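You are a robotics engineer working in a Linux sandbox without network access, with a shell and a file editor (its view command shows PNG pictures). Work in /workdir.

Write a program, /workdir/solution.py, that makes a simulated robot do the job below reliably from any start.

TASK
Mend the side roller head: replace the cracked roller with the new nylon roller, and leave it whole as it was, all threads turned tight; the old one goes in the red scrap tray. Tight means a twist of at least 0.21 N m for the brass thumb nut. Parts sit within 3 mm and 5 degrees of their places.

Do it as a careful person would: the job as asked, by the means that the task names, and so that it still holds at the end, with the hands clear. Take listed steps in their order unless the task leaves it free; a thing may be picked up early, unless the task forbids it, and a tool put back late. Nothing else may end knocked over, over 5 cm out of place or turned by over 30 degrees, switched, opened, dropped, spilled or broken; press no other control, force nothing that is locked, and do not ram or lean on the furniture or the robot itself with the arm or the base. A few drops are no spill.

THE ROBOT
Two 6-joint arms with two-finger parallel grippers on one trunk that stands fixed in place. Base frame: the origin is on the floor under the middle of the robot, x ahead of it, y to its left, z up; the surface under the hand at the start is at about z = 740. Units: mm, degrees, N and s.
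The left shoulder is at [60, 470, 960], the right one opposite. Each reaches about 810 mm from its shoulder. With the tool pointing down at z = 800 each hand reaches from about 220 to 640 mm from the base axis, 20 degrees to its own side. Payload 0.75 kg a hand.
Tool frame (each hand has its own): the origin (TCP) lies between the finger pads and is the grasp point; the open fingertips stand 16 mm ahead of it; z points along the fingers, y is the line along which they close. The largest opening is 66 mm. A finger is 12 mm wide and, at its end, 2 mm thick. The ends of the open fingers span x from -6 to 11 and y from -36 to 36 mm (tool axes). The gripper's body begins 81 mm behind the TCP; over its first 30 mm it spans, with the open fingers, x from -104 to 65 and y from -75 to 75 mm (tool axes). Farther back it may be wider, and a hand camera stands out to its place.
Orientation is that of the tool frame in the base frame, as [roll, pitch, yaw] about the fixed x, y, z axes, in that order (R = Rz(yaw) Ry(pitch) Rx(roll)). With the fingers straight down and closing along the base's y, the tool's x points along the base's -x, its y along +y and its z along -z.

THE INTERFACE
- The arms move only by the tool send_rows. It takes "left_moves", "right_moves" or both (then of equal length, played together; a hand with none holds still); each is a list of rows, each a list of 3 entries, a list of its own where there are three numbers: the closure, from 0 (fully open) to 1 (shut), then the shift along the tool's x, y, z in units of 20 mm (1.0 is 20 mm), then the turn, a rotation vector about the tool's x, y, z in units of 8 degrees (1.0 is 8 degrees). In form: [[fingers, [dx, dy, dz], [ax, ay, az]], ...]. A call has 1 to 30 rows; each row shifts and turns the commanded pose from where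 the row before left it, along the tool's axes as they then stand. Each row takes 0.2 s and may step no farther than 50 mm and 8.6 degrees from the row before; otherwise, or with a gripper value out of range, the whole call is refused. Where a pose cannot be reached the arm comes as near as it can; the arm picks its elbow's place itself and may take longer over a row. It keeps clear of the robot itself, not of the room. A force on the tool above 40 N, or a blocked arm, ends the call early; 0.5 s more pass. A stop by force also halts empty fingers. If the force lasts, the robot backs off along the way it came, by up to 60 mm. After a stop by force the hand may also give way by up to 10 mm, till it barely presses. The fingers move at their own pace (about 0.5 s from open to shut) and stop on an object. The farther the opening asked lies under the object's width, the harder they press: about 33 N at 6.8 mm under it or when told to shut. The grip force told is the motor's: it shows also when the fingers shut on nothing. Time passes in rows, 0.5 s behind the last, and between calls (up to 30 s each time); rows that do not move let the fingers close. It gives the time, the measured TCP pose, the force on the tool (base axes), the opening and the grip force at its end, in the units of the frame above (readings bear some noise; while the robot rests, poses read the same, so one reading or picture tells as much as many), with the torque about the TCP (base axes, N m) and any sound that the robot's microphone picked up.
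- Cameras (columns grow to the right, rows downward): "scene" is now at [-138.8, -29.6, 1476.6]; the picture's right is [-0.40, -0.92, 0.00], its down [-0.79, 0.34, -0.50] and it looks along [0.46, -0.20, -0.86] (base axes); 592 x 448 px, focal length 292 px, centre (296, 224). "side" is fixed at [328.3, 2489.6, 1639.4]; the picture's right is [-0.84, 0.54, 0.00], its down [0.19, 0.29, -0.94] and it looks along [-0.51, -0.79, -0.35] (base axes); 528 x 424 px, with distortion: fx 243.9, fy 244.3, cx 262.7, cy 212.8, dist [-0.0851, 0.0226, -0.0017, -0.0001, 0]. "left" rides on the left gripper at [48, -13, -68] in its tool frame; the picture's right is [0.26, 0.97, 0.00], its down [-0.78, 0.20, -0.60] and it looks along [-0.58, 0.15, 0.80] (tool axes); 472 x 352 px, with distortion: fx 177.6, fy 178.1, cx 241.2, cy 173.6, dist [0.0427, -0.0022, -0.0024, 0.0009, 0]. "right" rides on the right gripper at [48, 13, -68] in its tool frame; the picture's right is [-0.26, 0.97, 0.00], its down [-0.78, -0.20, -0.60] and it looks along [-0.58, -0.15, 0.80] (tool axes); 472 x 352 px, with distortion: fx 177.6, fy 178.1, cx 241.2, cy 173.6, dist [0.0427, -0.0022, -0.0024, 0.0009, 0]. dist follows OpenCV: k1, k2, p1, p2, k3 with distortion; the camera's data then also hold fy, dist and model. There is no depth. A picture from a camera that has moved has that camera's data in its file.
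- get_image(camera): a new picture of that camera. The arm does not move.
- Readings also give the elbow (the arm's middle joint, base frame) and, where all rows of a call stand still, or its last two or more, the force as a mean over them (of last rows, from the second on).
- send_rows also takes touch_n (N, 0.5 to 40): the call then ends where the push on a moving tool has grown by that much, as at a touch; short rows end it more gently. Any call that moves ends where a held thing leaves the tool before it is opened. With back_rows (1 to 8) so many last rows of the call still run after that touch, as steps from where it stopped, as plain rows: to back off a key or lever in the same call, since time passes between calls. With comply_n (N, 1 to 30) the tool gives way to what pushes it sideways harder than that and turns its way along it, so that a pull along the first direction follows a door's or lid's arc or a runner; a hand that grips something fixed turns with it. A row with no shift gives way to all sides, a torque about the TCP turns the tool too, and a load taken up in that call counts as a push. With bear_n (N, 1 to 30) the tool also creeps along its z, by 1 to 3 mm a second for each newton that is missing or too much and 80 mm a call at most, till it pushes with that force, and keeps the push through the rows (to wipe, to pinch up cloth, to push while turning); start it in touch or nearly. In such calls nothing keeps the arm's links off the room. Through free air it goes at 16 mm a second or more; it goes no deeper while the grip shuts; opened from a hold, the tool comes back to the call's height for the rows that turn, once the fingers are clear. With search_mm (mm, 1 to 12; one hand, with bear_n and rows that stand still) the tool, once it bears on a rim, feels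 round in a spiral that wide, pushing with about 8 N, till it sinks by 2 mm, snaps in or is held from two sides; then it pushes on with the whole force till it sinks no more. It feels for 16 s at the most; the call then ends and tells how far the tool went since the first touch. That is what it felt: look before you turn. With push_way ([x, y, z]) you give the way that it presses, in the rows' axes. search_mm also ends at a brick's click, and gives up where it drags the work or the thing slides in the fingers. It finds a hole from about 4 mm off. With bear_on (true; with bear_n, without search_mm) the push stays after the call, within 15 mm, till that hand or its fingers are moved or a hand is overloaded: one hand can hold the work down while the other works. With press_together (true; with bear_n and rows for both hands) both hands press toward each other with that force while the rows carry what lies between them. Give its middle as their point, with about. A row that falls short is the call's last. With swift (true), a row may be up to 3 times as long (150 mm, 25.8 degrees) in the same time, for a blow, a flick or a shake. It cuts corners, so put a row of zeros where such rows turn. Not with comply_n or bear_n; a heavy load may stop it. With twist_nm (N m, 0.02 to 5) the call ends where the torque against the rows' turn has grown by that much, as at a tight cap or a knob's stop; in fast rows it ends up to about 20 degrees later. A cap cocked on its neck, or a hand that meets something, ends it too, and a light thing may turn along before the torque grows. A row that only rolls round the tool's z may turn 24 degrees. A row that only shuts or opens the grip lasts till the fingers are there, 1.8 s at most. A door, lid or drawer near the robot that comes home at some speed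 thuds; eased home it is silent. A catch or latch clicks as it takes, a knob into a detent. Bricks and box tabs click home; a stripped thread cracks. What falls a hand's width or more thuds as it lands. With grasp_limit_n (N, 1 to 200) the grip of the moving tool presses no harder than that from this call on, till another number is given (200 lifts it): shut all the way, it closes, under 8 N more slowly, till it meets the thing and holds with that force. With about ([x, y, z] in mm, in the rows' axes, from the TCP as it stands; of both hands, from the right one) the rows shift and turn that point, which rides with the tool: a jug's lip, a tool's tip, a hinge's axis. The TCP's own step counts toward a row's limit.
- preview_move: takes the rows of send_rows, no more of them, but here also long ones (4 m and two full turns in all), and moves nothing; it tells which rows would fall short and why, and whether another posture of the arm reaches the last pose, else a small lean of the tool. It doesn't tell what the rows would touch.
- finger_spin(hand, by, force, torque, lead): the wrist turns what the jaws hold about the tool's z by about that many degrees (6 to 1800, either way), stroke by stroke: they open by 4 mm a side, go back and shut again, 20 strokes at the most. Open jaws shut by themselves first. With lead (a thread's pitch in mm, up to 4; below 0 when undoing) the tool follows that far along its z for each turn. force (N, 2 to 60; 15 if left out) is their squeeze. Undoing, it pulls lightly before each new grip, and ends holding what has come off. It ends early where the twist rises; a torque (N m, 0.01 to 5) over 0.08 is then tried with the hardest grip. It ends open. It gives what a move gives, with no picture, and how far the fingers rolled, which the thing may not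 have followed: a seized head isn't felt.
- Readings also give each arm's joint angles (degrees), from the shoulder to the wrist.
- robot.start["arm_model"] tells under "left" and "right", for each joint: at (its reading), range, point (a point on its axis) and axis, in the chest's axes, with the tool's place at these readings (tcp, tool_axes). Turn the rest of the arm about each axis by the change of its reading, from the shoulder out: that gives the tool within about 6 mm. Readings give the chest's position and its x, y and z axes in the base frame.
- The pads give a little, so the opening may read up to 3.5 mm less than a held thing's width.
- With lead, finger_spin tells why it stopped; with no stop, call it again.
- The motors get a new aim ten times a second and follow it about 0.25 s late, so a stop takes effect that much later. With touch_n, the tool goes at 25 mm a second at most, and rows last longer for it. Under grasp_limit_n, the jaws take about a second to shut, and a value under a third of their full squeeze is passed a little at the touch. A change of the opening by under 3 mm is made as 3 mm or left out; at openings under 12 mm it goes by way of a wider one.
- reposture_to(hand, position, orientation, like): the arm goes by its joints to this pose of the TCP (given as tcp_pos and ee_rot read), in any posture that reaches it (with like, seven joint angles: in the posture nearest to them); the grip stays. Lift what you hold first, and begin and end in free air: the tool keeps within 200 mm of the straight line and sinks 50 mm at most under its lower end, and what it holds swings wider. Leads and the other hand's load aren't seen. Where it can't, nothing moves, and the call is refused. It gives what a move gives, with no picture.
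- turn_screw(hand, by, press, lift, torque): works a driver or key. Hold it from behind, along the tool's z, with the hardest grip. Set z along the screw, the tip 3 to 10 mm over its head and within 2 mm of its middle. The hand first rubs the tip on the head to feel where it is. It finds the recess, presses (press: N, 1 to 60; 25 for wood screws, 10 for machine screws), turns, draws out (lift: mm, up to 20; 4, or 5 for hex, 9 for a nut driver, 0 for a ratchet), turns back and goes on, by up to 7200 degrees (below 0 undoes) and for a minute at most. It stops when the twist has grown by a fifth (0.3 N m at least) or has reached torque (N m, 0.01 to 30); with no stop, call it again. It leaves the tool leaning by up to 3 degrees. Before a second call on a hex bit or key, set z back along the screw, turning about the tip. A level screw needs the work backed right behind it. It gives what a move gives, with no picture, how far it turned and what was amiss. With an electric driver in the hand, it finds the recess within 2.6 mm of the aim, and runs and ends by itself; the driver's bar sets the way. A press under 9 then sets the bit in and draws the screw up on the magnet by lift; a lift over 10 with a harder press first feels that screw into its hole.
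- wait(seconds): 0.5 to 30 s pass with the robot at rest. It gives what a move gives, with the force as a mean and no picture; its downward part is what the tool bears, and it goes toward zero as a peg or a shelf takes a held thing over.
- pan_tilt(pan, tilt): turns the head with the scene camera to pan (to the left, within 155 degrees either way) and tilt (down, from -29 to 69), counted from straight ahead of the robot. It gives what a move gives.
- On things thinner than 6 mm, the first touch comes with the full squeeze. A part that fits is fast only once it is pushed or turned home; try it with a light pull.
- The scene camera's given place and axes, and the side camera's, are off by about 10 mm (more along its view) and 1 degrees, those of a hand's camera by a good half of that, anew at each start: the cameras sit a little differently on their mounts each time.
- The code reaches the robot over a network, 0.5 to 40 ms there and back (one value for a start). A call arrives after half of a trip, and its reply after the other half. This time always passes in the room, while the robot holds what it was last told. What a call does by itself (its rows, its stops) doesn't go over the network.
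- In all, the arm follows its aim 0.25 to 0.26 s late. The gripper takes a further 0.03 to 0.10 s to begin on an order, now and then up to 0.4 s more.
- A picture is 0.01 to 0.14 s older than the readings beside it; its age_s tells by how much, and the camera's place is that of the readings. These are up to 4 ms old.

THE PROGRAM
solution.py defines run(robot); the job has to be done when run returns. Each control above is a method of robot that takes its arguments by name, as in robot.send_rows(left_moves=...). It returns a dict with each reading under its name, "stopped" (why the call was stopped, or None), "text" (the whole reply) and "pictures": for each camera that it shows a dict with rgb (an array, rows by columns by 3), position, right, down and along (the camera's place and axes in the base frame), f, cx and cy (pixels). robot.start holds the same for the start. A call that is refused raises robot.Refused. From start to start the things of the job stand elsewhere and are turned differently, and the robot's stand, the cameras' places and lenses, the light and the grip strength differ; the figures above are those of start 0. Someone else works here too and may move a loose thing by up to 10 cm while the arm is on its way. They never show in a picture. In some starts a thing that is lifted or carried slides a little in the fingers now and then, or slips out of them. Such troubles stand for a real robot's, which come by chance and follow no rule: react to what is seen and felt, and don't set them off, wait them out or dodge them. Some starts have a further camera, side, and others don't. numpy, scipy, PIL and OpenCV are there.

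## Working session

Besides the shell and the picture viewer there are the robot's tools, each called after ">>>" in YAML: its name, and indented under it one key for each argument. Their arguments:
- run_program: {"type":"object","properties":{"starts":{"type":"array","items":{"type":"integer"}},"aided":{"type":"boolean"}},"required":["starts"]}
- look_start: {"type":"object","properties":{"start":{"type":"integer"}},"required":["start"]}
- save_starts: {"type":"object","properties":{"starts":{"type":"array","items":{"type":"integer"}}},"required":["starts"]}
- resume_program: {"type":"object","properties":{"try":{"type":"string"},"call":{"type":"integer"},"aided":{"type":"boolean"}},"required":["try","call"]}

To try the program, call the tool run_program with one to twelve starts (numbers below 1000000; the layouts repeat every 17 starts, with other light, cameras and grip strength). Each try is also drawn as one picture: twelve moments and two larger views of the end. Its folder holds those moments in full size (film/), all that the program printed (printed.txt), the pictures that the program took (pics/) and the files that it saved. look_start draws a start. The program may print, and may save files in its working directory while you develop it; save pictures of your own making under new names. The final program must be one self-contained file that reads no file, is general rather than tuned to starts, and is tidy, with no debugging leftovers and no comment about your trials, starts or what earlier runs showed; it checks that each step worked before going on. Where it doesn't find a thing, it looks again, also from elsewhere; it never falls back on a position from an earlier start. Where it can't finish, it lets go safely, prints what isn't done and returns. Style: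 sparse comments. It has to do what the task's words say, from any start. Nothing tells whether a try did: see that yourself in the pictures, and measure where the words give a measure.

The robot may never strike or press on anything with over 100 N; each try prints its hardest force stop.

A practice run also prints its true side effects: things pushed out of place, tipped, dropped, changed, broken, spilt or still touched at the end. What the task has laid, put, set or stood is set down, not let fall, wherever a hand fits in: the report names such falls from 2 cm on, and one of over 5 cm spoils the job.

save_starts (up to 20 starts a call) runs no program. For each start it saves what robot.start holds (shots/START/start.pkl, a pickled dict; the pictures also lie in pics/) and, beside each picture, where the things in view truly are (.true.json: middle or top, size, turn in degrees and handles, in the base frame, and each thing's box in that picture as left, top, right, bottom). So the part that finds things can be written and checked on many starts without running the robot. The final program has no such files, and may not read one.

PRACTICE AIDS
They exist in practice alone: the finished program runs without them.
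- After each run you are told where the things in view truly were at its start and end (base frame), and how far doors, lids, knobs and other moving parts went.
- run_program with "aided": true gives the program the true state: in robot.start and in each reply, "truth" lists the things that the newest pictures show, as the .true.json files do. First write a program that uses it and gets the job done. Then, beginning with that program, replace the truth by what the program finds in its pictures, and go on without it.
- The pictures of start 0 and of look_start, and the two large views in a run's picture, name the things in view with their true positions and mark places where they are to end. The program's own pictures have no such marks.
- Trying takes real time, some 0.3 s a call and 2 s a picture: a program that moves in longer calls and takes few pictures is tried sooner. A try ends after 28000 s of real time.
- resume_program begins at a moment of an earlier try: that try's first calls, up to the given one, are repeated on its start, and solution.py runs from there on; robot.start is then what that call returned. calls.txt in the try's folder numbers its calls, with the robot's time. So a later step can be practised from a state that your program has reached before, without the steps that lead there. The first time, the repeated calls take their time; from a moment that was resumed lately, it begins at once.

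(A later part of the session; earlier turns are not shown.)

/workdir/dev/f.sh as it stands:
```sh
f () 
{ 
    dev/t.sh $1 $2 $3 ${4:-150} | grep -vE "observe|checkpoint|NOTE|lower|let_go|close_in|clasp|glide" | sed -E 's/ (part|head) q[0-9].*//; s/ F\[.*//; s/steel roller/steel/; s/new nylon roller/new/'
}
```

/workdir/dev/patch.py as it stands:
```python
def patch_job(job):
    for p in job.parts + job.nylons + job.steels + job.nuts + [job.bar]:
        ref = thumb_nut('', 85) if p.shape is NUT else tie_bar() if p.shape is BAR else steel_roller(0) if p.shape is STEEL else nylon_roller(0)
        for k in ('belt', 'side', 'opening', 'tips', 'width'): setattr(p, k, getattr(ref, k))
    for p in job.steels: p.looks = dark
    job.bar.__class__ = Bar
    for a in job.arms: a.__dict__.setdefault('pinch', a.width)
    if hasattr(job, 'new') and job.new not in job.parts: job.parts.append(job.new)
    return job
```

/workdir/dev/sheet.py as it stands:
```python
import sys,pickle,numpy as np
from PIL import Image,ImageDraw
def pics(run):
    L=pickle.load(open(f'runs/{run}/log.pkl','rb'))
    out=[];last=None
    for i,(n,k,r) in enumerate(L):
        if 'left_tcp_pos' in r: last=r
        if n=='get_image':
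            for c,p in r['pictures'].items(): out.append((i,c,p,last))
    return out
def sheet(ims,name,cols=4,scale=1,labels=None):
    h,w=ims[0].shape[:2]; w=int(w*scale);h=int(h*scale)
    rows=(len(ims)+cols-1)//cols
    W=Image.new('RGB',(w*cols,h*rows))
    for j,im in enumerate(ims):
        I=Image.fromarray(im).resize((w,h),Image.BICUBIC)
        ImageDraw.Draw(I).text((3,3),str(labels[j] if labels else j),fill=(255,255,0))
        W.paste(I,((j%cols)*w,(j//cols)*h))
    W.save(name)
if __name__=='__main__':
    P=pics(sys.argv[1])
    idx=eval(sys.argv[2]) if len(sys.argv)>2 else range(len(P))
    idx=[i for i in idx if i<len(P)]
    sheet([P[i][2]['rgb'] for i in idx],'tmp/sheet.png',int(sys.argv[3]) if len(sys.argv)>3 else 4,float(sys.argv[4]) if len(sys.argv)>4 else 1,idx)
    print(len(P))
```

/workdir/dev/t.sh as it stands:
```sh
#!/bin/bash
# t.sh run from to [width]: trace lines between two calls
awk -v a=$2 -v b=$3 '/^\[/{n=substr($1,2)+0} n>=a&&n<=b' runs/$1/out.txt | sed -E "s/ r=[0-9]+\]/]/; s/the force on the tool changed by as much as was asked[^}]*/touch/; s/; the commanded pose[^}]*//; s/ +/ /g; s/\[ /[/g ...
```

```bash
cd /workdir && rm -rf tmp/src_051 && cp -r src tmp/src_051 && cat src/*.py > solution.py && cat dev/stress.py dev/harness.py dev/trace.py | head -260; ls runs/046_start114 runs/051_start49 | head -60
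```

```text
# ================= drop test (practice only) =================
def drop(job,arm,part,goal,rng):
    def go(*goals,**k):
        poses=[arm.pose()]
        for g in goals: poses+=arm.between(poses[-1],g,25)[1:]
        cut=int(rng.integers(1,max(len(poses)-1,2))); axis=unit(rng.normal(size=3)*[1,part.shape is not BAR,0])*rng.uniform(0,32 if part.shape is BAR else 28)
        P=poses[:cut+3]; q=arm.q; aims=[q]
        for i,p in enumerate(P[1:],1):
            try: q=arm.joints(p@frame(rot(axis*np.clip((i-cut+4)/4,0,1))),q)
            except Failed: pass
            aims.append(q)
        rows=arm.steps(aims); n=len(arm.steps(aims[:cut+1]))
        moves=[[arm.closure if i<n else 0.,(d[:3]/20).tolist(),(d[3:]/8).tolist()] for i,d in enumerate(rows)]+[[0.,[0,0,0],[0,0,0]]]*2
        for i in range(0,len(moves),30): arm.note(ROBOT.send_rows(**{arm.side+'_moves':moves[i:i+30]}))
        arm.closure=0.; say('DROPPED',part.name,'from',short(P[cut]@arm.held),'tilt',axis.round())
        raise Failed('test drop')
    arm.go=go
    try: job.travel(arm,goal)
    finally: del arm.go
def stress(robot):
    job,broken=pick_checkpoint(robot) if FROM and robot.start['time_s']>0 else (Job(robot),False)
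    if STEP==0: save(job,0); job.attempt(loud(job,job.survey,0))
    rng=np.random.default_rng()
    for i,(name,step,part) in enumerate(job.steps()[:5],1):
        if i>=STEP: save(job,i); say('=====',name); job.attempt(loud(job,step,i),part)
    lost=set(); todo=[{'b':job.bar,'s':job.steel,'n':job.new,'r':job.nuts[0],'l':job.nuts[1]}[c] for c in PLAN]
    for i,part in enumerate(todo,20):
        if i<STEP or part in lost: continue
        arm=job.nearer(part,part.seat); n0=[ROBOT.n]; first=[1]
        def step(part):
            if first and broken: first.pop(); raise Failed('resumed')
            if first:
                job.take(arm,part); first.pop(); n0[0]=ROBOT.n
                drop(job,arm,part,arm.within_reach(shift(z=30+part.rim-part.seat[2,3])@job.turned(arm,part,part.seat)@inv(arm.held)),rng)
            job.lay_ready(part)
        save(job,i)
        try: job.attempt(loud(job,step,i),part); say('RESULT ok',part.name,ROBOT.n-n0[0])
        except Failed as e:
            say('RESULT LOST',part.name,ROBOT.n-n0[0],e); lost.add(part)
            try: job.free_hand()
            except Failed: return
        broken=False
        if UNTIL==0: break
    say('ALL DONE')
def run(robot): wrap(robot,stress)


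# ================= development harness =================
import sys, time, pickle, traceback
np.set_printoptions(precision=2, suppress=True, linewidth=220)
LOG = []
T0 = time.time()


class Proxy:
    def __init__(s, robot):
        s._r = robot; s.start = robot.start; s.Refused = robot.Refused; s.n = 0; s.t = robot.start.get('time_s', 0); s.truth = None
        LOG.append(('start', {}, robot.start))

    def __getattr__(s, name):
        def f(**k):
            r = getattr(s._r, name)(**k); s.n += 1; s.t = r.get('time_s', s.t); s.truth = r.get('truth') or s.truth
            LOG.append((name, k, r)); return r
        return f


def dump(view, name, uv=None, agrees=None, scale=2):
    img = cv2.resize(view.rgb, None, fx=scale, fy=scale, interpolation=cv2.INTER_CUBIC)
    if uv is not None:
        for i, (u, v) in enumerate(uv):
            ok = agrees is None or agrees[i]
            cv2.circle(img, (int(round((u + .5) * scale - .5)), int(round((v + .5) * scale - .5))), 1, (0, 255, 0) if ok else (255, 0, 0), -1)
    cv2.imwrite(name + '.jpg', img[..., ::-1])


def say(*a):
    print(f'[{ROBOT.n} t={ROBOT.t:.0f} r={time.time() - T0:.0f}]', *a, flush=True)


def wrap(robot, body):
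    global ROBOT
    ROBOT = Proxy(robot); old = sys.stdout; sys.stdout = open('out.txt', 'w')
    try:
        body(ROBOT)
    except Exception:
        traceback.print_exc(file=sys.stdout); print(traceback.format_exc()[-300:], file=old)
    finally:
        sys.stdout.flush(); sys.stdout = old
        pickle.dump(LOG, open('log.pkl', 'wb'))


# ================= development tracing =================
import os, functools
DEPTH=[0]; FITS=[]
def short(x):
    if isinstance(x,Arm): return x.side[0].upper()
    if isinstance(x,Part): return x.name
    if callable(x): return x.__name__
    if isinstance(x,View): return 'view'+('' if getattr(x,'anchored',0) else '(free)')
    if isinstance(x,np.ndarray) and x.shape==(4,4): return str(np.round(x[:3,3],1))
    if isinstance(x,np.ndarray): return 'array'
    if isinstance(x,(float,np.floating)): return f'{x:.2f}'
    if isinstance(x,(tuple,list)): return '('+' '.join(short(y) for y in x[:3])+')'
    return str(x)
def state(arm):
    P=arm.pose(); s=f'tcp{P[:3,3].round(1)} w{arm.width}'
    if arm.load:
        Q=P@arm.held; s+=f' load{Q[:3,3].round(1)} tilt{rotvec(Q[:3,:3]@upright(Q)[:3,:3].T)[:2].round(1)}'+(f' yaw{bearing(Q[:,0]):.2f}' if arm.load.shape is BAR else '')
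    return s+f" F{arm.reply[arm.side+'_ft_force']} tw{arm.twist_felt():.2f}"
def truth_of(part,arm):
    t=ROBOT.truth or []; t=t if isinstance(t,list) else t['things']
    key='brass' if part.shape is NUT else 'bar' if part.shape is BAR else 'steel' if part.shape is STEEL else 'crack' if 'crack' in part.name else 'nylon'
    c=[(apply(inv(arm.head),a['centre']),a.get('tilt',0)) for a in t if key in a['name'] and 'centre' in a]
    return ' '.join(f'{p.round()}t{k:.0f}' for p,k in c if abs(p[0])>12 or k>5 or abs(abs(p[1])-85)>12)
def traced(cls,name,post=None):
    f=getattr(cls,name)
    def g(self,*a,**k):
        DEPTH[0]+=1
        try: r=f(self,*a,**k)
        except Exception as e:
            say(' '*DEPTH[0]+name,*map(short,a),'RAISED',type(e).__name__,e); raise
        finally: DEPTH[0]-=1
        arm=self if isinstance(self,Arm) else next((x for x in a if isinstance(x,Arm)),None)
        say(' '*DEPTH[0]+name,*map(short,a),'->',short(r),*([post(self,a,r)] if post else [state(arm)] if arm else []))
        return r
    setattr(cls,name,g)
_fit=Fit.__init__
def fit_init(self,view,T,cov,bodies,*a,**k):
    _fit(self,view,T,cov,bodies,*a,**k); self.n=len(bodies); view.__dict__.setdefault('fits',[]).append(self)
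Fit.__init__=fit_init
def show(view):
    F=[f for f in view.__dict__.get('fits',[]) if f.uv is not None]; G=[f for f in F if f.quality>.5] or F[-1:]
    view.__dict__.setdefault('no',ROBOT.n)
    dump(view,f'v{view.no:03d}',np.vstack([f.uv for f in G]) if G else None,np.concatenate([f.agrees for f in G]) if G else None)
    new=F[view.__dict__.get('told',0):]; view.told=len(F)
    return ' | '.join(f"{'head' if f.n>1 else 'part'} q{f.quality:.2f} n{f.count} x{f.x.round(1)}" for f in sorted(new,key=lambda f:-f.quality)[:3])
LAST=[None]
traced(Job,'observe',lambda j,a,r:LAST.__setitem__(0,r) or show(r))
traced(Job,'spot',lambda j,a,r:short(a[1].pose)+f' tilt{tilt(a[1].pose):.0f} TRUE '+truth_of(a[1],a[0])+' '+show(LAST[0]))
traced(Job,'sightings',lambda j,a,r:' '.join(f'tilt{tilt(p):.0f}' for p in r[:3])+' TRUE '+truth_of(a[1],a[0])+' '+show(LAST[0]))
for n in 'any_hold any_grip'.split(): traced(Job,n,lambda j,a,r:'')
traced(Job,'pose_on_post',lambda j,a,r:('' if r is None else f'tilt{tilt(r):.1f} ')+show(a[1]))
traced(Job,'find_tray',lambda j,a,r:short(j.tray))
traced(Job,'calibrate',lambda j,a,r:untwist(inv(a[0].given)@a[0].mount))
traced(Job,'find_head',lambda j,a,r:str(untwist(a[0].head))+str(a[0].errors[:6]))
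for n in 'find_cracked make_handy pick_up free_hand shove close_in clasp draw_off lower set_down slip_on unscrew screw_down let_go reach_for'.split(): traced(Job,n)
traced(Arm,'glide')
for n in 'stroke tighten'.split(): traced(Strokes,n,lambda s,a,r:state(s.arm))
traced(Job,'colours_around',lambda j,a,r:f'n{len(r)} red{red(*r.T).mean():.2f}')
_rows=Arm.rows
def rows_(self,rows,**k):
    try: return _rows(self,rows,**k)
    finally:
        r=self.reply; e={a:b for a,b in r.items() if a not in ROBOT.start and a!='truth' and 'mean' not in a and 'allow' not in a and 'so far' not in a}
        e={a:b for a,b in e.items() if not(a.startswith('stopped in') and ('touch_n' in k or 'twist_nm' in k) and 'grew' in b)}
        if e: say('      NOTE',str(e)[:330],state(self) if 'search_mm' in k else '')
Arm.rows=rows_
def save(job,i):
    arms=job.arms
    for a in arms: a.robot=None
    job.robot=None
    import copyreg
    names={id(v):k for k,v in globals().items() if isinstance(v,(Box,Lathe)) or callable(v) and k in('golden','yellowed','grey','white','dark')}
    class P(pickle.Pickler):
        def persistent_id(s,o):
            if isinstance(o,type) and o.__name__ in('Job','Arm','Part','Bar'): return o.__name__
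            return names.get(id(o))
    P(open(f'job{i}.pkl','wb')).dump(job)
    for a in arms: a.robot=ROBOT
    job.robot=ROBOT; say(f'===== checkpoint {i} call {CALL0+ROBOT.n}')
def restore(path,note=True):
    class U(pickle.Unpickler):
        def persistent_load(s,k): return globals()[k]
    job=U(open('/workdir/runs/'+path,'rb')).load(); job.robot=ROBOT
    for a in job.arms*note: a.robot=ROBOT; a.note(ROBOT.start)
    return patch_job(job)
def loud(job,step,i):
    def f(*parts):
        try: step(*parts)
        except Failed as e:
            say('FAILED TRY:',e); save(job,f'{i}_{CALL0+ROBOT.n}'); raise
    return f
def _fix102(job): job.active=job.right; job.steel.pose=shift(-256,-64)@lying(STEEL,77); job.right.closure=0.
def _fix111(job): job.active=job.right; job.bar.pose=shift(-100,-150)@yawed(90); job.bar.on_head=False; job.right.closure=0.
def _fix106(job):
    arm=job.active=job.right; arm.closure=1.; arm.take_on(job.steel,inv(job.steel.grasp(5))); job.nuts[0].pose=shift(-125,-120)
BORROW={662:('042_start102/job8.pkl',8,_fix102),331:('042_start106/job5.pkl',5,_fix106),306:('042_start111/job4.pkl',4,_fix111)}
def pick_checkpoint(robot):
    """Sets FROM, STEP, CALL0; gives the job and whether it resumes in the middle of a step."""
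    import glob,re
    global FROM,STEP,CALL0
    best=[]; st=robot.start
    far=lambda r:sum(np.abs(np.array(r[s+'_tcp_pos'])-st[s+'_tcp_pos']).sum() for s in('left','right'))
    dirs=sum([glob.glob('/workdir/runs/'+a+'*') for a in FROM.split()],[])
    for d in dirs:
        for t,i,c in re.findall(r't=(\d+).*checkpoint (\S+) call (\d+)',open(d+'/out.txt').read()):
            if abs(float(t)-st['time_s'])<1.5:
                j=restore(os.path.basename(d)+f'/job{i}.pkl',False)
                best.append((round(sum(np.abs(np.array(a.reply[a.side+'_tcp_pos'])-st[a.side+'_tcp_pos']).sum() for a in j.arms)),-int(i.split('_')[0]),i,os.path.basename(d),int(c)))
    if best and min(best)[0]<6:
        e,_,i,FROM,CALL0=min(best); STEP=-_; say('resuming',FROM,i,CALL0,e)
        return restore(f'{FROM}/job{i}.pkl'),'_' in i
    if BORROW.get(round(st['time_s'])):
        path,STEP,fix=BORROW[round(st['time_s'])]; job=restore(path); fix(job); say('borrowing',path); return job,True
    for d in dirs:
        out=open(d+'/out.txt').read()
        for n,t in re.findall(r'\[(\d+) t=(\d+).*left the tool',out):
            if abs(float(t)-st['time_s'])<1.5:
                L=pickle.load(open(d+'/log.pkl','rb')); n=int(n)
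                if far(L[n][2])>6: continue
                STEP=max(int(i) for i,c in re.findall(r'checkpoint (\d+) call (\d+)',out) if int(c)<n); FROM=os.path.basename(d); CALL0=n
                job=restore(f'{FROM}/job{STEP}.pkl'); side=next(k for k in L[n][1] if k.endswith('_moves'))[:-6]
                arm=job.active=getattr(job,side); arm.closure=L[n][1][side+'_moves'][-1][0]; part=job.steps()[STEP-1][2]
                if 'stroke' not in next((l for l in out.splitlines() if l.startswith(f'[{n} ') and 'RAISED' in l),'stroke'):
                    arm.load,arm.held,part.on_head=part,inv(part.grasp(tilt(arm.pose()@pointing(0)))),False
                say('resuming at a slip',FROM,STEP,n,part.name,state(arm)); return job,True
    raise RuntimeError('no checkpoint')
def body(robot):
    job,broken=pick_checkpoint(robot) if FROM and robot.start['time_s']>0 else (Job(robot),False)
    if STEP==0: save(job,0); job.attempt(loud(job,job.survey,0))
    for i,(name,step,part) in enumerate(job.steps(),1):
        if i<STEP or i>=UNTIL: continue
        if broken:
            def step(*parts,real=step,first=[1]):
                if first: first.pop(); raise Failed('resumed')
                real(*parts)
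        else: save(job,i)
        say('=====',name); job.attempt(loud(job,step,i),part); broken=False
    save(job,UNTIL)
    if UNTIL>=12: job.attempt(job.withdraw); say('ALL DONE')
def run(robot): wrap(robot,body)
runs/046_start114:
calls.txt
film
film.png
pics
printed.txt
solution.py

runs/051_start49:
calls.txt
film
film.png
job0.pkl
job1.pkl
job2.pkl
job20.pkl
job20_176.pkl
job20_203.pkl
job21.pkl
job21_220.pkl
job21_281.pkl
job21_333.pkl
job21_385.pkl
job21_437.pkl
job21_489.pkl
job22.pkl
job22_504.pkl
job23.pkl
job23_525.pkl
job23_562.pkl
job23_572.pkl
job23_699.pkl
job23_761.pkl
job23_849.pkl
job27.pkl
job27_864.pkl
job3.pkl
job4.pkl
job5.pkl
log.pkl
out.txt
pics
printed.txt
solution.py
v015.jpg
v017.jpg
v022.jpg
v025.jpg
v027.jpg
v030.jpg
v033.jpg
v038.jpg
v040.jpg
v047.jpg
v051.jpg
v053.jpg
v086.jpg
v094.jpg
v096.jpg
v123.jpg
```

```bash
cd /workdir && cat tmp/lib2.py tmp/nr.py; du -sh runs tmp; df -h . | tail -1; ls runs/051_start49/*.pkl runs/051_start51/*.pkl runs/051_start56/*.pkl | head -100
```

```text
import sys,pickle,types,time,glob,copy
exec(''.join(open(f).read() for f in sorted(glob.glob('/workdir/src/*.py'))))
np.set_printoptions(precision=2,suppress=True,linewidth=200)
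sys.path.insert(0,'/workdir/dev')
from sheet import sheet
def load_job(run,i):
    class U(pickle.Unpickler):
        def persistent_load(s,k): return globals()[k]
    return patch_job(U(open(f'/workdir/runs/{run}/job{i}.pkl','rb')).load())
_L={}
exec(open('/workdir/dev/patch.py').read())
def log(run):
    if run not in _L: _L[run]=pickle.load(open(f'/workdir/runs/{run}/log.pkl','rb'))
    return _L[run]
def view_at(run,n,job):
    L=log(run); name,k,r=L[n]; assert name=='get_image'
    arm=getattr(job,k['camera']); arm.note(next(L[j][2] for j in range(n,-1,-1) if 'left_tcp_pos' in L[j][2]))
    arm.robot=types.SimpleNamespace(get_image=lambda camera:r)
    return arm,arm.look()
def draw(view,uv=None,agrees=None,scale=3,box=None):
    img=cv2.resize(view.rgb,None,fx=scale,fy=scale,interpolation=cv2.INTER_CUBIC)
    if uv is not None:
        for i,(u,v) in enumerate(uv): cv2.circle(img,(int(round((u+.5)*scale-.5)),int(round((v+.5)*scale-.5))),1,(0,255,0) if agrees is None or agrees[i] else (255,0,0),-1)
    if box is not None: img=img[box[1]*scale:box[3]*scale,box[0]*scale:box[2]*scale]
    return np.ascontiguousarray(img)
import json
def pic_view(run,n,job,width=66):
    f=glob.glob(f'/workdir/runs/{run}/pics/{n:03d}_*.png')[0]; side=f.split('_')[-1][:-4]
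    p=json.load(open(f[:-3]+'json')); p['rgb']=cv2.imread(f)[...,::-1].copy()
    arm=getattr(job,side); arm.width=width; arm.robot=types.SimpleNamespace(get_image=lambda camera:{'pictures':{side:p}})
    return arm
exec(open('/workdir/tmp/lib2.py').read())
for run,i in (('051_start56','28_573'),('051_start51','20_179')):
    job=load_job(run,i); arm=job.right; part=arm.load
    print(run,lean_in(arm.held),part.least_tilt(arm.held),[(p.name,p.pose[:2,3].round()) for p in job.parts if not p.on_head])
    attitude=lying(part.shape,part.least_tilt(arm.held)); n=np.zeros(5,int); t=time.time()
    for x in range(-215,-79,15):
        for y in range(-360,301,20):
            for yaw in range(-100,101,25):
                place=job.turned(arm,part,shift(x,y)@yawed(90))@yawed(yaw)@attitude; n[0]+=1
                if job.room(arm,apply(place,part.hull()),part)>22:
                    n[1]+=1
                    if job.ease(arm,part,place@inv(arm.held))>8:
                        n[2]+=1
                        if job.serves(arm,part,place,[arm]): n[3]+=1
    print(n,time.time()-t)
    n=0
    for x in range(-215,-79,15):
        for y in range(-360,301,20):
            for yaw in (-180,-155,-130,130,155):
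                place=job.turned(arm,part,shift(x,y)@yawed(90))@yawed(yaw)@attitude
                if job.room(arm,apply(place,part.hull()),part)>22 and job.ease(arm,part,place@inv(arm.held))>8: n+=1
    print('other yaws',n)
4.0G	runs
18M	tmp
/dev/vda        252G  5.5G   76G   7% /
runs/051_start49/job0.pkl
runs/051_start49/job1.pkl
runs/051_start49/job2.pkl
runs/051_start49/job20.pkl
runs/051_start49/job20_176.pkl
runs/051_start49/job20_203.pkl
runs/051_start49/job21.pkl
runs/051_start49/job21_220.pkl
runs/051_start49/job21_281.pkl
runs/051_start49/job21_333.pkl
runs/051_start49/job21_385.pkl
runs/051_start49/job21_437.pkl
runs/051_start49/job21_489.pkl
runs/051_start49/job22.pkl
runs/051_start49/job22_504.pkl
runs/051_start49/job23.pkl
runs/051_start49/job23_525.pkl
runs/051_start49/job23_562.pkl
runs/051_start49/job23_572.pkl
runs/051_start49/job23_699.pkl
runs/051_start49/job23_761.pkl
runs/051_start49/job23_849.pkl
runs/051_start49/job27.pkl
runs/051_start49/job27_864.pkl
runs/051_start49/job3.pkl
runs/051_start49/job4.pkl
runs/051_start49/job5.pkl
runs/051_start49/log.pkl
runs/051_start51/job0.pkl
runs/051_start51/job1.pkl
runs/051_start51/job2.pkl
runs/051_start51/job20.pkl
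runs/051_start51/job20_157.pkl
runs/051_start51/job20_179.pkl
runs/051_start51/job21.pkl
runs/051_start51/job21_236.pkl
runs/051_start51/job21_297.pkl
runs/051_start51/job21_349.pkl
runs/051_start51/job21_401.pkl
runs/051_start51/job21_453.pkl
runs/051_start51/job21_505.pkl
runs/051_start51/job22.pkl
runs/051_start51/job22_524.pkl
runs/051_start51/job23.pkl
runs/051_start51/job23_539.pkl
runs/051_start51/job23_554.pkl
runs/051_start51/job25.pkl
runs/051_start51/job25_575.pkl
runs/051_start51/job25_634.pkl
runs/051_start51/job25_704.pkl
runs/051_start51/job25_774.pkl
runs/051_start51/job25_832.pkl
runs/051_start51/job25_903.pkl
runs/051_start51/job27.pkl
runs/051_start51/job27_918.pkl
runs/051_start51/job3.pkl
runs/051_start51/job4.pkl
runs/051_start51/job5.pkl
runs/051_start51/log.pkl
runs/051_start56/job0.pkl
runs/051_start56/job1.pkl
runs/051_start56/job2.pkl
runs/051_start56/job20.pkl
runs/051_start56/job20_150.pkl
runs/051_start56/job21.pkl
runs/051_start56/job21_211.pkl
runs/051_start56/job22.pkl
runs/051_start56/job22_228.pkl
runs/051_start56/job23.pkl
runs/051_start56/job23_302.pkl
runs/051_start56/job24.pkl
runs/051_start56/job24_372.pkl
runs/051_start56/job25.pkl
runs/051_start56/job25_389.pkl
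runs/051_start56/job26.pkl
runs/051_start56/job26_461.pkl
runs/051_start56/job27.pkl
runs/051_start56/job27_534.pkl
runs/051_start56/job28.pkl
runs/051_start56/job28_555.pkl
runs/051_start56/job28_573.pkl
runs/051_start56/job3.pkl
runs/051_start56/job4.pkl
runs/051_start56/job5.pkl
runs/051_start56/log.pkl
```

```bash
cd /workdir && . dev/f.sh; f 051_start49 522 575 170; echo ------; f 051_start51 573 600 170
```

```text
[524 t=1151] pick_up R steel (0 0) -> True tcp[-167.8 -7.1 44.8] w45.6 load[-168.2 -7.5 22.3] tilt[-0.4 0.2]
[525 t=1154] DROPPED steel from [-37.4 -1.7 134.] tilt [25. 5. 0.]
[525 t=1154] FAILED TRY: test drop
[529 t=1158] free_hand -> None
[531 t=1161] pose_on_post R view steel -> None
[533 t=1163] pose_on_post R view steel -> None
[535 t=1166] spot R steel [5.8 -5.6 0.] fit_any_way -> False [5.8 -5.6 0.] tilt0 TRUE [-169. -2. 12.]t0
[537 t=1168] sightings R steel -> ([-11.8 -83.5 129.1] [-20.7 75.4 123.6] [-54.1 52.7 18.6]) tilt180 tilt77 tilt77 TRUE [-169. -2. 12.]t0
[539 t=1182] spot R steel [-11.8 -83.5 129.1] fit_any_way -> True [-14.9 -92.7 117.5] tilt180 TRUE [-169. -2. 12.]t0
[539 t=1182] any_grip steel -> (R (0 -3)) 
[542 t=1186] spot R steel [-14.9 -92.7 117.5] fit_part -> False [-14.9 -92.7 117.5] tilt180 TRUE [-169. -2. 12.]t0
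[542 t=1186] pick_up R steel (0 -3) -> False tcp[-16.3 -94.2 146.] w66.1
[544 t=1188] spot R steel [-14.9 -92.7 117.5] fit_any_way -> False [-14.9 -92.7 117.5] tilt180 TRUE [-169. -2. 12.]t0
[546 t=1190] sightings R steel -> ([-65.8 -240.5 18.8] [-4.8 -121.4 32.7]) tilt77 tilt77 TRUE [-169. -2. 12.]t0
[548 t=1206] spot R steel [-65.8 -240.5 18.8] fit_any_way -> False [-14.9 -92.7 117.5] tilt180 TRUE [-169. -2. 12.]t0
[550 t=1209] spot R steel [-4.8 -121.4 32.7] fit_any_way -> False [-14.9 -92.7 117.5] tilt180 TRUE [-169. -2. 12.]t0
[552 t=1212] sightings R steel -> ([-5.2 -79.8 131.6] [-6.3 38.6 80.8] [-9.2 -129.1 20.5]) tilt180 tilt77 tilt77 TRUE [-169. -2. 12.]t0
[554 t=1228] spot R steel [-5.2 -79.8 131.6] fit_any_way -> False [-14.9 -92.7 117.5] tilt180 TRUE [-169. -2. 12.]t0
[556 t=1231] spot R steel [-6.3 38.6 80.8] fit_any_way -> False [-14.9 -92.7 117.5] tilt180 TRUE [-169. -2. 12.]t0
[558 t=1234] spot R steel [-9.2 -129.1 20.5] fit_any_way -> False [-14.9 -92.7 117.5] tilt180 TRUE [-169. -2. 12.]t0
[560 t=1238] sightings R steel -> ([26. 19. 17.8] [25.8 -94.9 17.6]) tilt77 tilt77 TRUE [-169. -2. 12.]t0
[562 t=1254] spot R steel [26. 19. 17.8] fit_any_way -> True [25.7 18.6 17.6] tilt77 TRUE [-169. -2. 12.]t0
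[562 t=1254] any_grip steel -> None 
[562 t=1254] any_hold steel RAISED Failed the steel roller lies where no hand can take it
[562 t=1254] shove steel RAISED Failed the steel roller lies where no hand can take it
[562 t=1254] make_handy R steel RAISED Failed the steel roller lies where no hand can take it
[562 t=1254] FAILED TRY: the steel lies where no hand can take it
[566 t=1259] free_hand -> None
[568 t=1261] pose_on_post R view steel -> None
[570 t=1263] pose_on_post R view steel -> None
[572 t=1266] spot R steel [25.7 18.6 17.6] fit_any_way -> True [25.7 19.3 18.] tilt77 TRUE [-170. -2. 12.]t0
[572 t=1266] any_grip steel -> None 
[572 t=1266] any_hold steel RAISED Failed the steel roller lies where no hand can take it
[572 t=1266] shove steel RAISED Failed the steel roller lies where no hand can take it
[572 t=1266] make_handy R steel RAISED Failed the steel roller lies where no hand can take it
[572 t=1266] FAILED TRY: the steel lies where no hand can take it
------
[574 t=1334] pick_up R steel (100 2) -> True tcp[-191.4 -59.9 47.4] w45.2 load[-191.6 -60.4 23.8] tilt[-0.6 1.1]
[575 t=1338] DROPPED steel from [-86.9 -34.5 134.2] tilt [-13. -3. -0.]
[575 t=1338] FAILED TRY: test drop
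[579 t=1342] free_hand -> None
[581 t=1344] spot R steel [-71.1 -24.1 0.] fit_any_way -> True [-90.8 -14.5 22.9] tilt77 TRUE [-175. 11. 22.]t72
[581 t=1344] any_grip steel -> (L (52.15 9)) 
[585 t=1356] spot L steel [-90.8 -14.5 22.9] fit_part -> False [-90.8 -14.5 22.9] tilt77 TRUE [-183. 11. 23.]t72
[585 t=1356] pick_up L steel (52.15 9) -> False tcp[-70.9 -13.9 71.4] w65.4
[588 t=1365] spot R steel [-90.8 -14.5 22.9] fit_any_way -> True [-91.6 -7.7 27.8] tilt77 TRUE [-175. 11. 22.]t72
[588 t=1365] any_grip steel -> (L (51.88 9)) 
[592 t=1376] spot L steel [-91.6 -7.7 27.8] fit_part -> False [-91.6 -7.7 27.8] tilt77 TRUE [-183. 11. 23.]t72
[592 t=1376] pick_up L steel (51.88 9) -> False tcp[-74.3 -6.6 75.9] w65.4
[595 t=1386] spot R steel [-91.6 -7.7 27.8] fit_any_way -> True [-91.4 -9.2 26.6] tilt77 TRUE [-175. 11. 22.]t72
[595 t=1386] any_grip steel -> (L (52.04 9)) 
[599 t=1397] spot L steel [-91.4 -9.2 26.6] fit_part -> False [-91.4 -9.2 26.6] tilt77 TRUE [-183. 11. 23.]t72
[599 t=1397] pick_up L steel (52.04 9) -> False tcp[-76.1 -9.8 74.6] w65.4
```

```bash
cd /workdir && . dev/f.sh; f 051_start49 216 285 170; echo ------; f 051_start51 234 300 170
```

```text
[219 t=430] pick_up R tie bar (70.66 0) -> True tcp[-116.8 -301.5 48.3] w27.7 load[-117. -301.7 28.3] tilt[-0.1 0.3] yaw-90.07
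[220 t=435] DROPPED tie bar from [-39. -100.6 134.1] tilt [2. -0. 0.]
[220 t=435] FAILED TRY: test drop
[224 t=438] free_hand -> None
[226 t=442] spot R tie bar [-21.9 -61.1 0.] fit_any_way -> False [-21.9 -61.1 0.] tilt0 TRUE [-106. -103. 6.]t180
[228 t=444] sightings R tie bar -> ([-101.9 -106.5 2.2] [-103.9 -110.5 31.2]) tilt0 tilt10 TRUE [-106. -103. 6.]t180
[230 t=447] spot R tie bar [-101.9 -106.5 2.2] fit_any_way -> True [-102.7 -106. 0.9] tilt0 TRUE [-106. -103. 6.]t180
[230 t=447] any_grip tie bar -> None 
[230 t=447] any_hold tie bar -> (R (-30 -88.21 -3)) 
[233 t=453] spot R tie bar [-102.7 -106. 0.9] fit_part -> True [-102.3 -105.9 0.9] tilt0 TRUE [-106. -103. 6.]t180
[239 t=463] shove tie bar -> None
[241 t=466] spot R tie bar [-82.8 -52.2 0.9] fit_any_way -> True [-82. -52.8 0.6] tilt0 TRUE [-87. -50. 5.]t180
[241 t=466] any_grip tie bar -> None 
[241 t=466] any_hold tie bar -> (R (90 91.70 -15)) 
[244 t=474] spot R tie bar [-82. -52.8 0.6] fit_part -> False [-82. -52.8 0.6] tilt0 TRUE [-87. -50. 5.]t180
[245 t=476] shove tie bar -> None
[247 t=481] spot R tie bar [-82. -52.8 0.6] fit_any_way -> True [-82.1 -52.8 0.8] tilt0 TRUE [-87. -50. 5.]t180
[247 t=481] any_grip tie bar -> None 
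[247 t=481] any_hold tie bar -> (R (90 91.80 -15)) 
[250 t=490] spot R tie bar [-82.1 -52.8 0.8] fit_part -> False [-82.1 -52.8 0.8] tilt0 TRUE [-87. -50. 5.]t180
[251 t=492] shove tie bar -> None
[253 t=497] spot R tie bar [-82.1 -52.8 0.8] fit_any_way -> True [-82. -52.8 0.6] tilt0 TRUE [-87. -50. 5.]t180
[253 t=497] any_grip tie bar -> None 
[253 t=497] any_hold tie bar -> (R (90 91.70 -15)) 
[256 t=505] spot R tie bar [-82. -52.8 0.6] fit_part -> False [-82. -52.8 0.6] tilt0 TRUE [-87. -50. 5.]t180
[257 t=507] shove tie bar -> None
[259 t=512] spot R tie bar [-82. -52.8 0.6] fit_any_way -> True [-82. -52.7 0.7] tilt0 TRUE [-87. -50. 5.]t180
[259 t=512] any_grip tie bar -> None 
[259 t=512] any_hold tie bar -> (R (90 91.80 -15)) 
[262 t=520] spot R tie bar [-82. -52.7 0.7] fit_part -> False [-82. -52.7 0.7] tilt0 TRUE [-86. -50. 5.]t180
[263 t=522] shove tie bar -> None
[265 t=528] spot R tie bar [-82. -52.7 0.7] fit_any_way -> True [-82. -52.7 0.6] tilt0 TRUE [-86. -50. 5.]t180
[265 t=528] any_grip tie bar -> None 
[265 t=528] any_hold tie bar -> (R (90 91.63 -15)) 
[268 t=536] spot R tie bar [-82. -52.7 0.6] fit_part -> False [-82. -52.7 0.6] tilt0 TRUE [-86. -50. 5.]t180
[269 t=538] shove tie bar -> None
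[271 t=543] spot R tie bar [-82. -52.7 0.6] fit_any_way -> True [-82. -52.8 0.5] tilt0 TRUE [-86. -50. 5.]t180
[271 t=543] any_grip tie bar -> None 
[271 t=543] any_hold tie bar -> (R (90 91.71 -15)) 
[274 t=552] spot R tie bar [-82. -52.8 0.5] fit_part -> False [-82. -52.8 0.5] tilt0 TRUE [-86. -50. 5.]t180
[275 t=553] shove tie bar -> None
[277 t=559] spot R tie bar [-82. -52.8 0.5] fit_any_way -> True [-81.7 -52.7 0.2] tilt0 TRUE [-86. -50. 5.]t180
[277 t=559] any_grip tie bar -> None 
[277 t=559] any_hold tie bar -> (R (90 91.58 -15)) 
[280 t=568] spot R tie bar [-81.7 -52.7 0.2] fit_part -> False [-81.7 -52.7 0.2] tilt0 TRUE [-86. -50. 5.]t180
[281 t=569] shove tie bar -> None
[281 t=569] make_handy R tie bar RAISED Failed the tie bar does not come to stand within reach
[281 t=569] FAILED TRY: the tie bar does not come to stand within reach
[285 t=574] free_hand -> None
------
[235 t=469] pick_up R tie bar (61.26 0) -> True tcp[-112.4 -299.5 48.] w27.7 load[-112.6 -299.5 27.6] tilt[-0.1 0.2] yaw-90.08
[236 t=474] DROPPED tie bar from [-17.6 -20.5 149.] tilt [-2. 0. -0.]
[236 t=474] FAILED TRY: test drop
[240 t=478] free_hand -> None
[242 t=480] pose_on_post R view tie bar -> None
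[244 t=482] pose_on_post R view tie bar -> None
[246 t=486] spot R tie bar [-15.9 -21.3 0.] fit_any_way -> True [-80.8 -20.2 -0.5] tilt0 TRUE [-79. -24. 6.]t0
[246 t=486] any_grip tie bar -> None 
[246 t=486] any_hold tie bar -> (R (-30 83.23 -9)) 
[249 t=497] spot R tie bar [-80.8 -20.2 -0.5] fit_part -> True [-81.6 -20.3 0.9] tilt0 TRUE [-79. -24. 6.]t0
[255 t=507] shove tie bar -> None
[257 t=513] spot R tie bar [-83.7 -75.5 0.9] fit_any_way -> True [-82.9 -74.4 0.2] tilt0 TRUE [-81. -78. 6.]t0
[257 t=513] any_grip tie bar -> None 
[257 t=513] any_hold tie bar -> (R (-90 83.35 -3)) 
[260 t=524] spot R tie bar [-82.9 -74.4 0.2] fit_part -> False [-82.9 -74.4 0.2] tilt0 TRUE [-81. -78. 6.]t0
[261 t=526] shove tie bar -> None
[263 t=531] spot R tie bar [-82.9 -74.4 0.2] fit_any_way -> True [-83. -74.4 0.5] tilt0 TRUE [-81. -78. 6.]t0
[263 t=531] any_grip tie bar -> None 
[263 t=531] any_hold tie bar -> (R (-90 83.21 -3)) 
[266 t=540] spot R tie bar [-83. -74.4 0.5] fit_part -> False [-83. -74.4 0.5] tilt0 TRUE [-81. -78. 6.]t0
[267 t=542] shove tie bar -> None
[269 t=548] spot R tie bar [-83. -74.4 0.5] fit_any_way -> True [-83. -74.3 0.4] tilt0 TRUE [-81. -78. 6.]t0
[269 t=548] any_grip tie bar -> None 
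[269 t=548] any_hold tie bar -> (R (90 83.21 -3)) 
[272 t=558] spot R tie bar [-83. -74.3 0.4] fit_part -> False [-83. -74.3 0.4] tilt0 TRUE [-81. -78. 6.]t0
[273 t=560] shove tie bar -> None
[275 t=565] spot R tie bar [-83. -74.3 0.4] fit_any_way -> True [-82.8 -74.2 0.2] tilt0 TRUE [-81. -78. 6.]t0
[275 t=565] any_grip tie bar -> None 
[275 t=565] any_hold tie bar -> (R (90 83.25 -3)) 
[278 t=576] spot R tie bar [-82.8 -74.2 0.2] fit_part -> False [-82.8 -74.2 0.2] tilt0 TRUE [-81. -78. 6.]t0
[279 t=578] shove tie bar -> None
[281 t=584] spot R tie bar [-82.8 -74.2 0.2] fit_any_way -> True [-82.9 -74.3 0.3] tilt0 TRUE [-81. -78. 6.]t0
[281 t=584] any_grip tie bar -> None 
[281 t=584] any_hold tie bar -> (R (90 83.23 -3)) 
[284 t=594] spot R tie bar [-82.9 -74.3 0.3] fit_part -> False [-82.9 -74.3 0.3] tilt0 TRUE [-81. -78. 6.]t0
[285 t=596] shove tie bar -> None
[287 t=602] spot R tie bar [-82.9 -74.3 0.3] fit_any_way -> True [-83.1 -74.4 0.7] tilt0 TRUE [-81. -78. 6.]t0
[287 t=602] any_grip tie bar -> None 
[287 t=602] any_hold tie bar -> (R (-90 83.16 -3)) 
[290 t=612] spot R tie bar [-83.1 -74.4 0.7] fit_part -> False [-83.1 -74.4 0.7] tilt0 TRUE [-81. -78. 6.]t0
[291 t=614] shove tie bar -> None
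[293 t=619] spot R tie bar [-83.1 -74.4 0.7] fit_any_way -> True [-83. -74.3 0.3] tilt0 TRUE [-81. -78. 6.]t0
[293 t=619] any_grip tie bar -> None 
[293 t=619] any_hold tie bar -> (R (-90 83.33 -3)) 
[296 t=628] spot R tie bar [-83. -74.3 0.3] fit_part -> False [-83. -74.3 0.3] tilt0 TRUE [-81. -78. 6.]t0
[297 t=630] shove tie bar -> None
[297 t=630] make_handy R tie bar RAISED Failed the tie bar does not come to stand within reach
[297 t=630] FAILED TRY: the tie bar does not come to stand within reach
```

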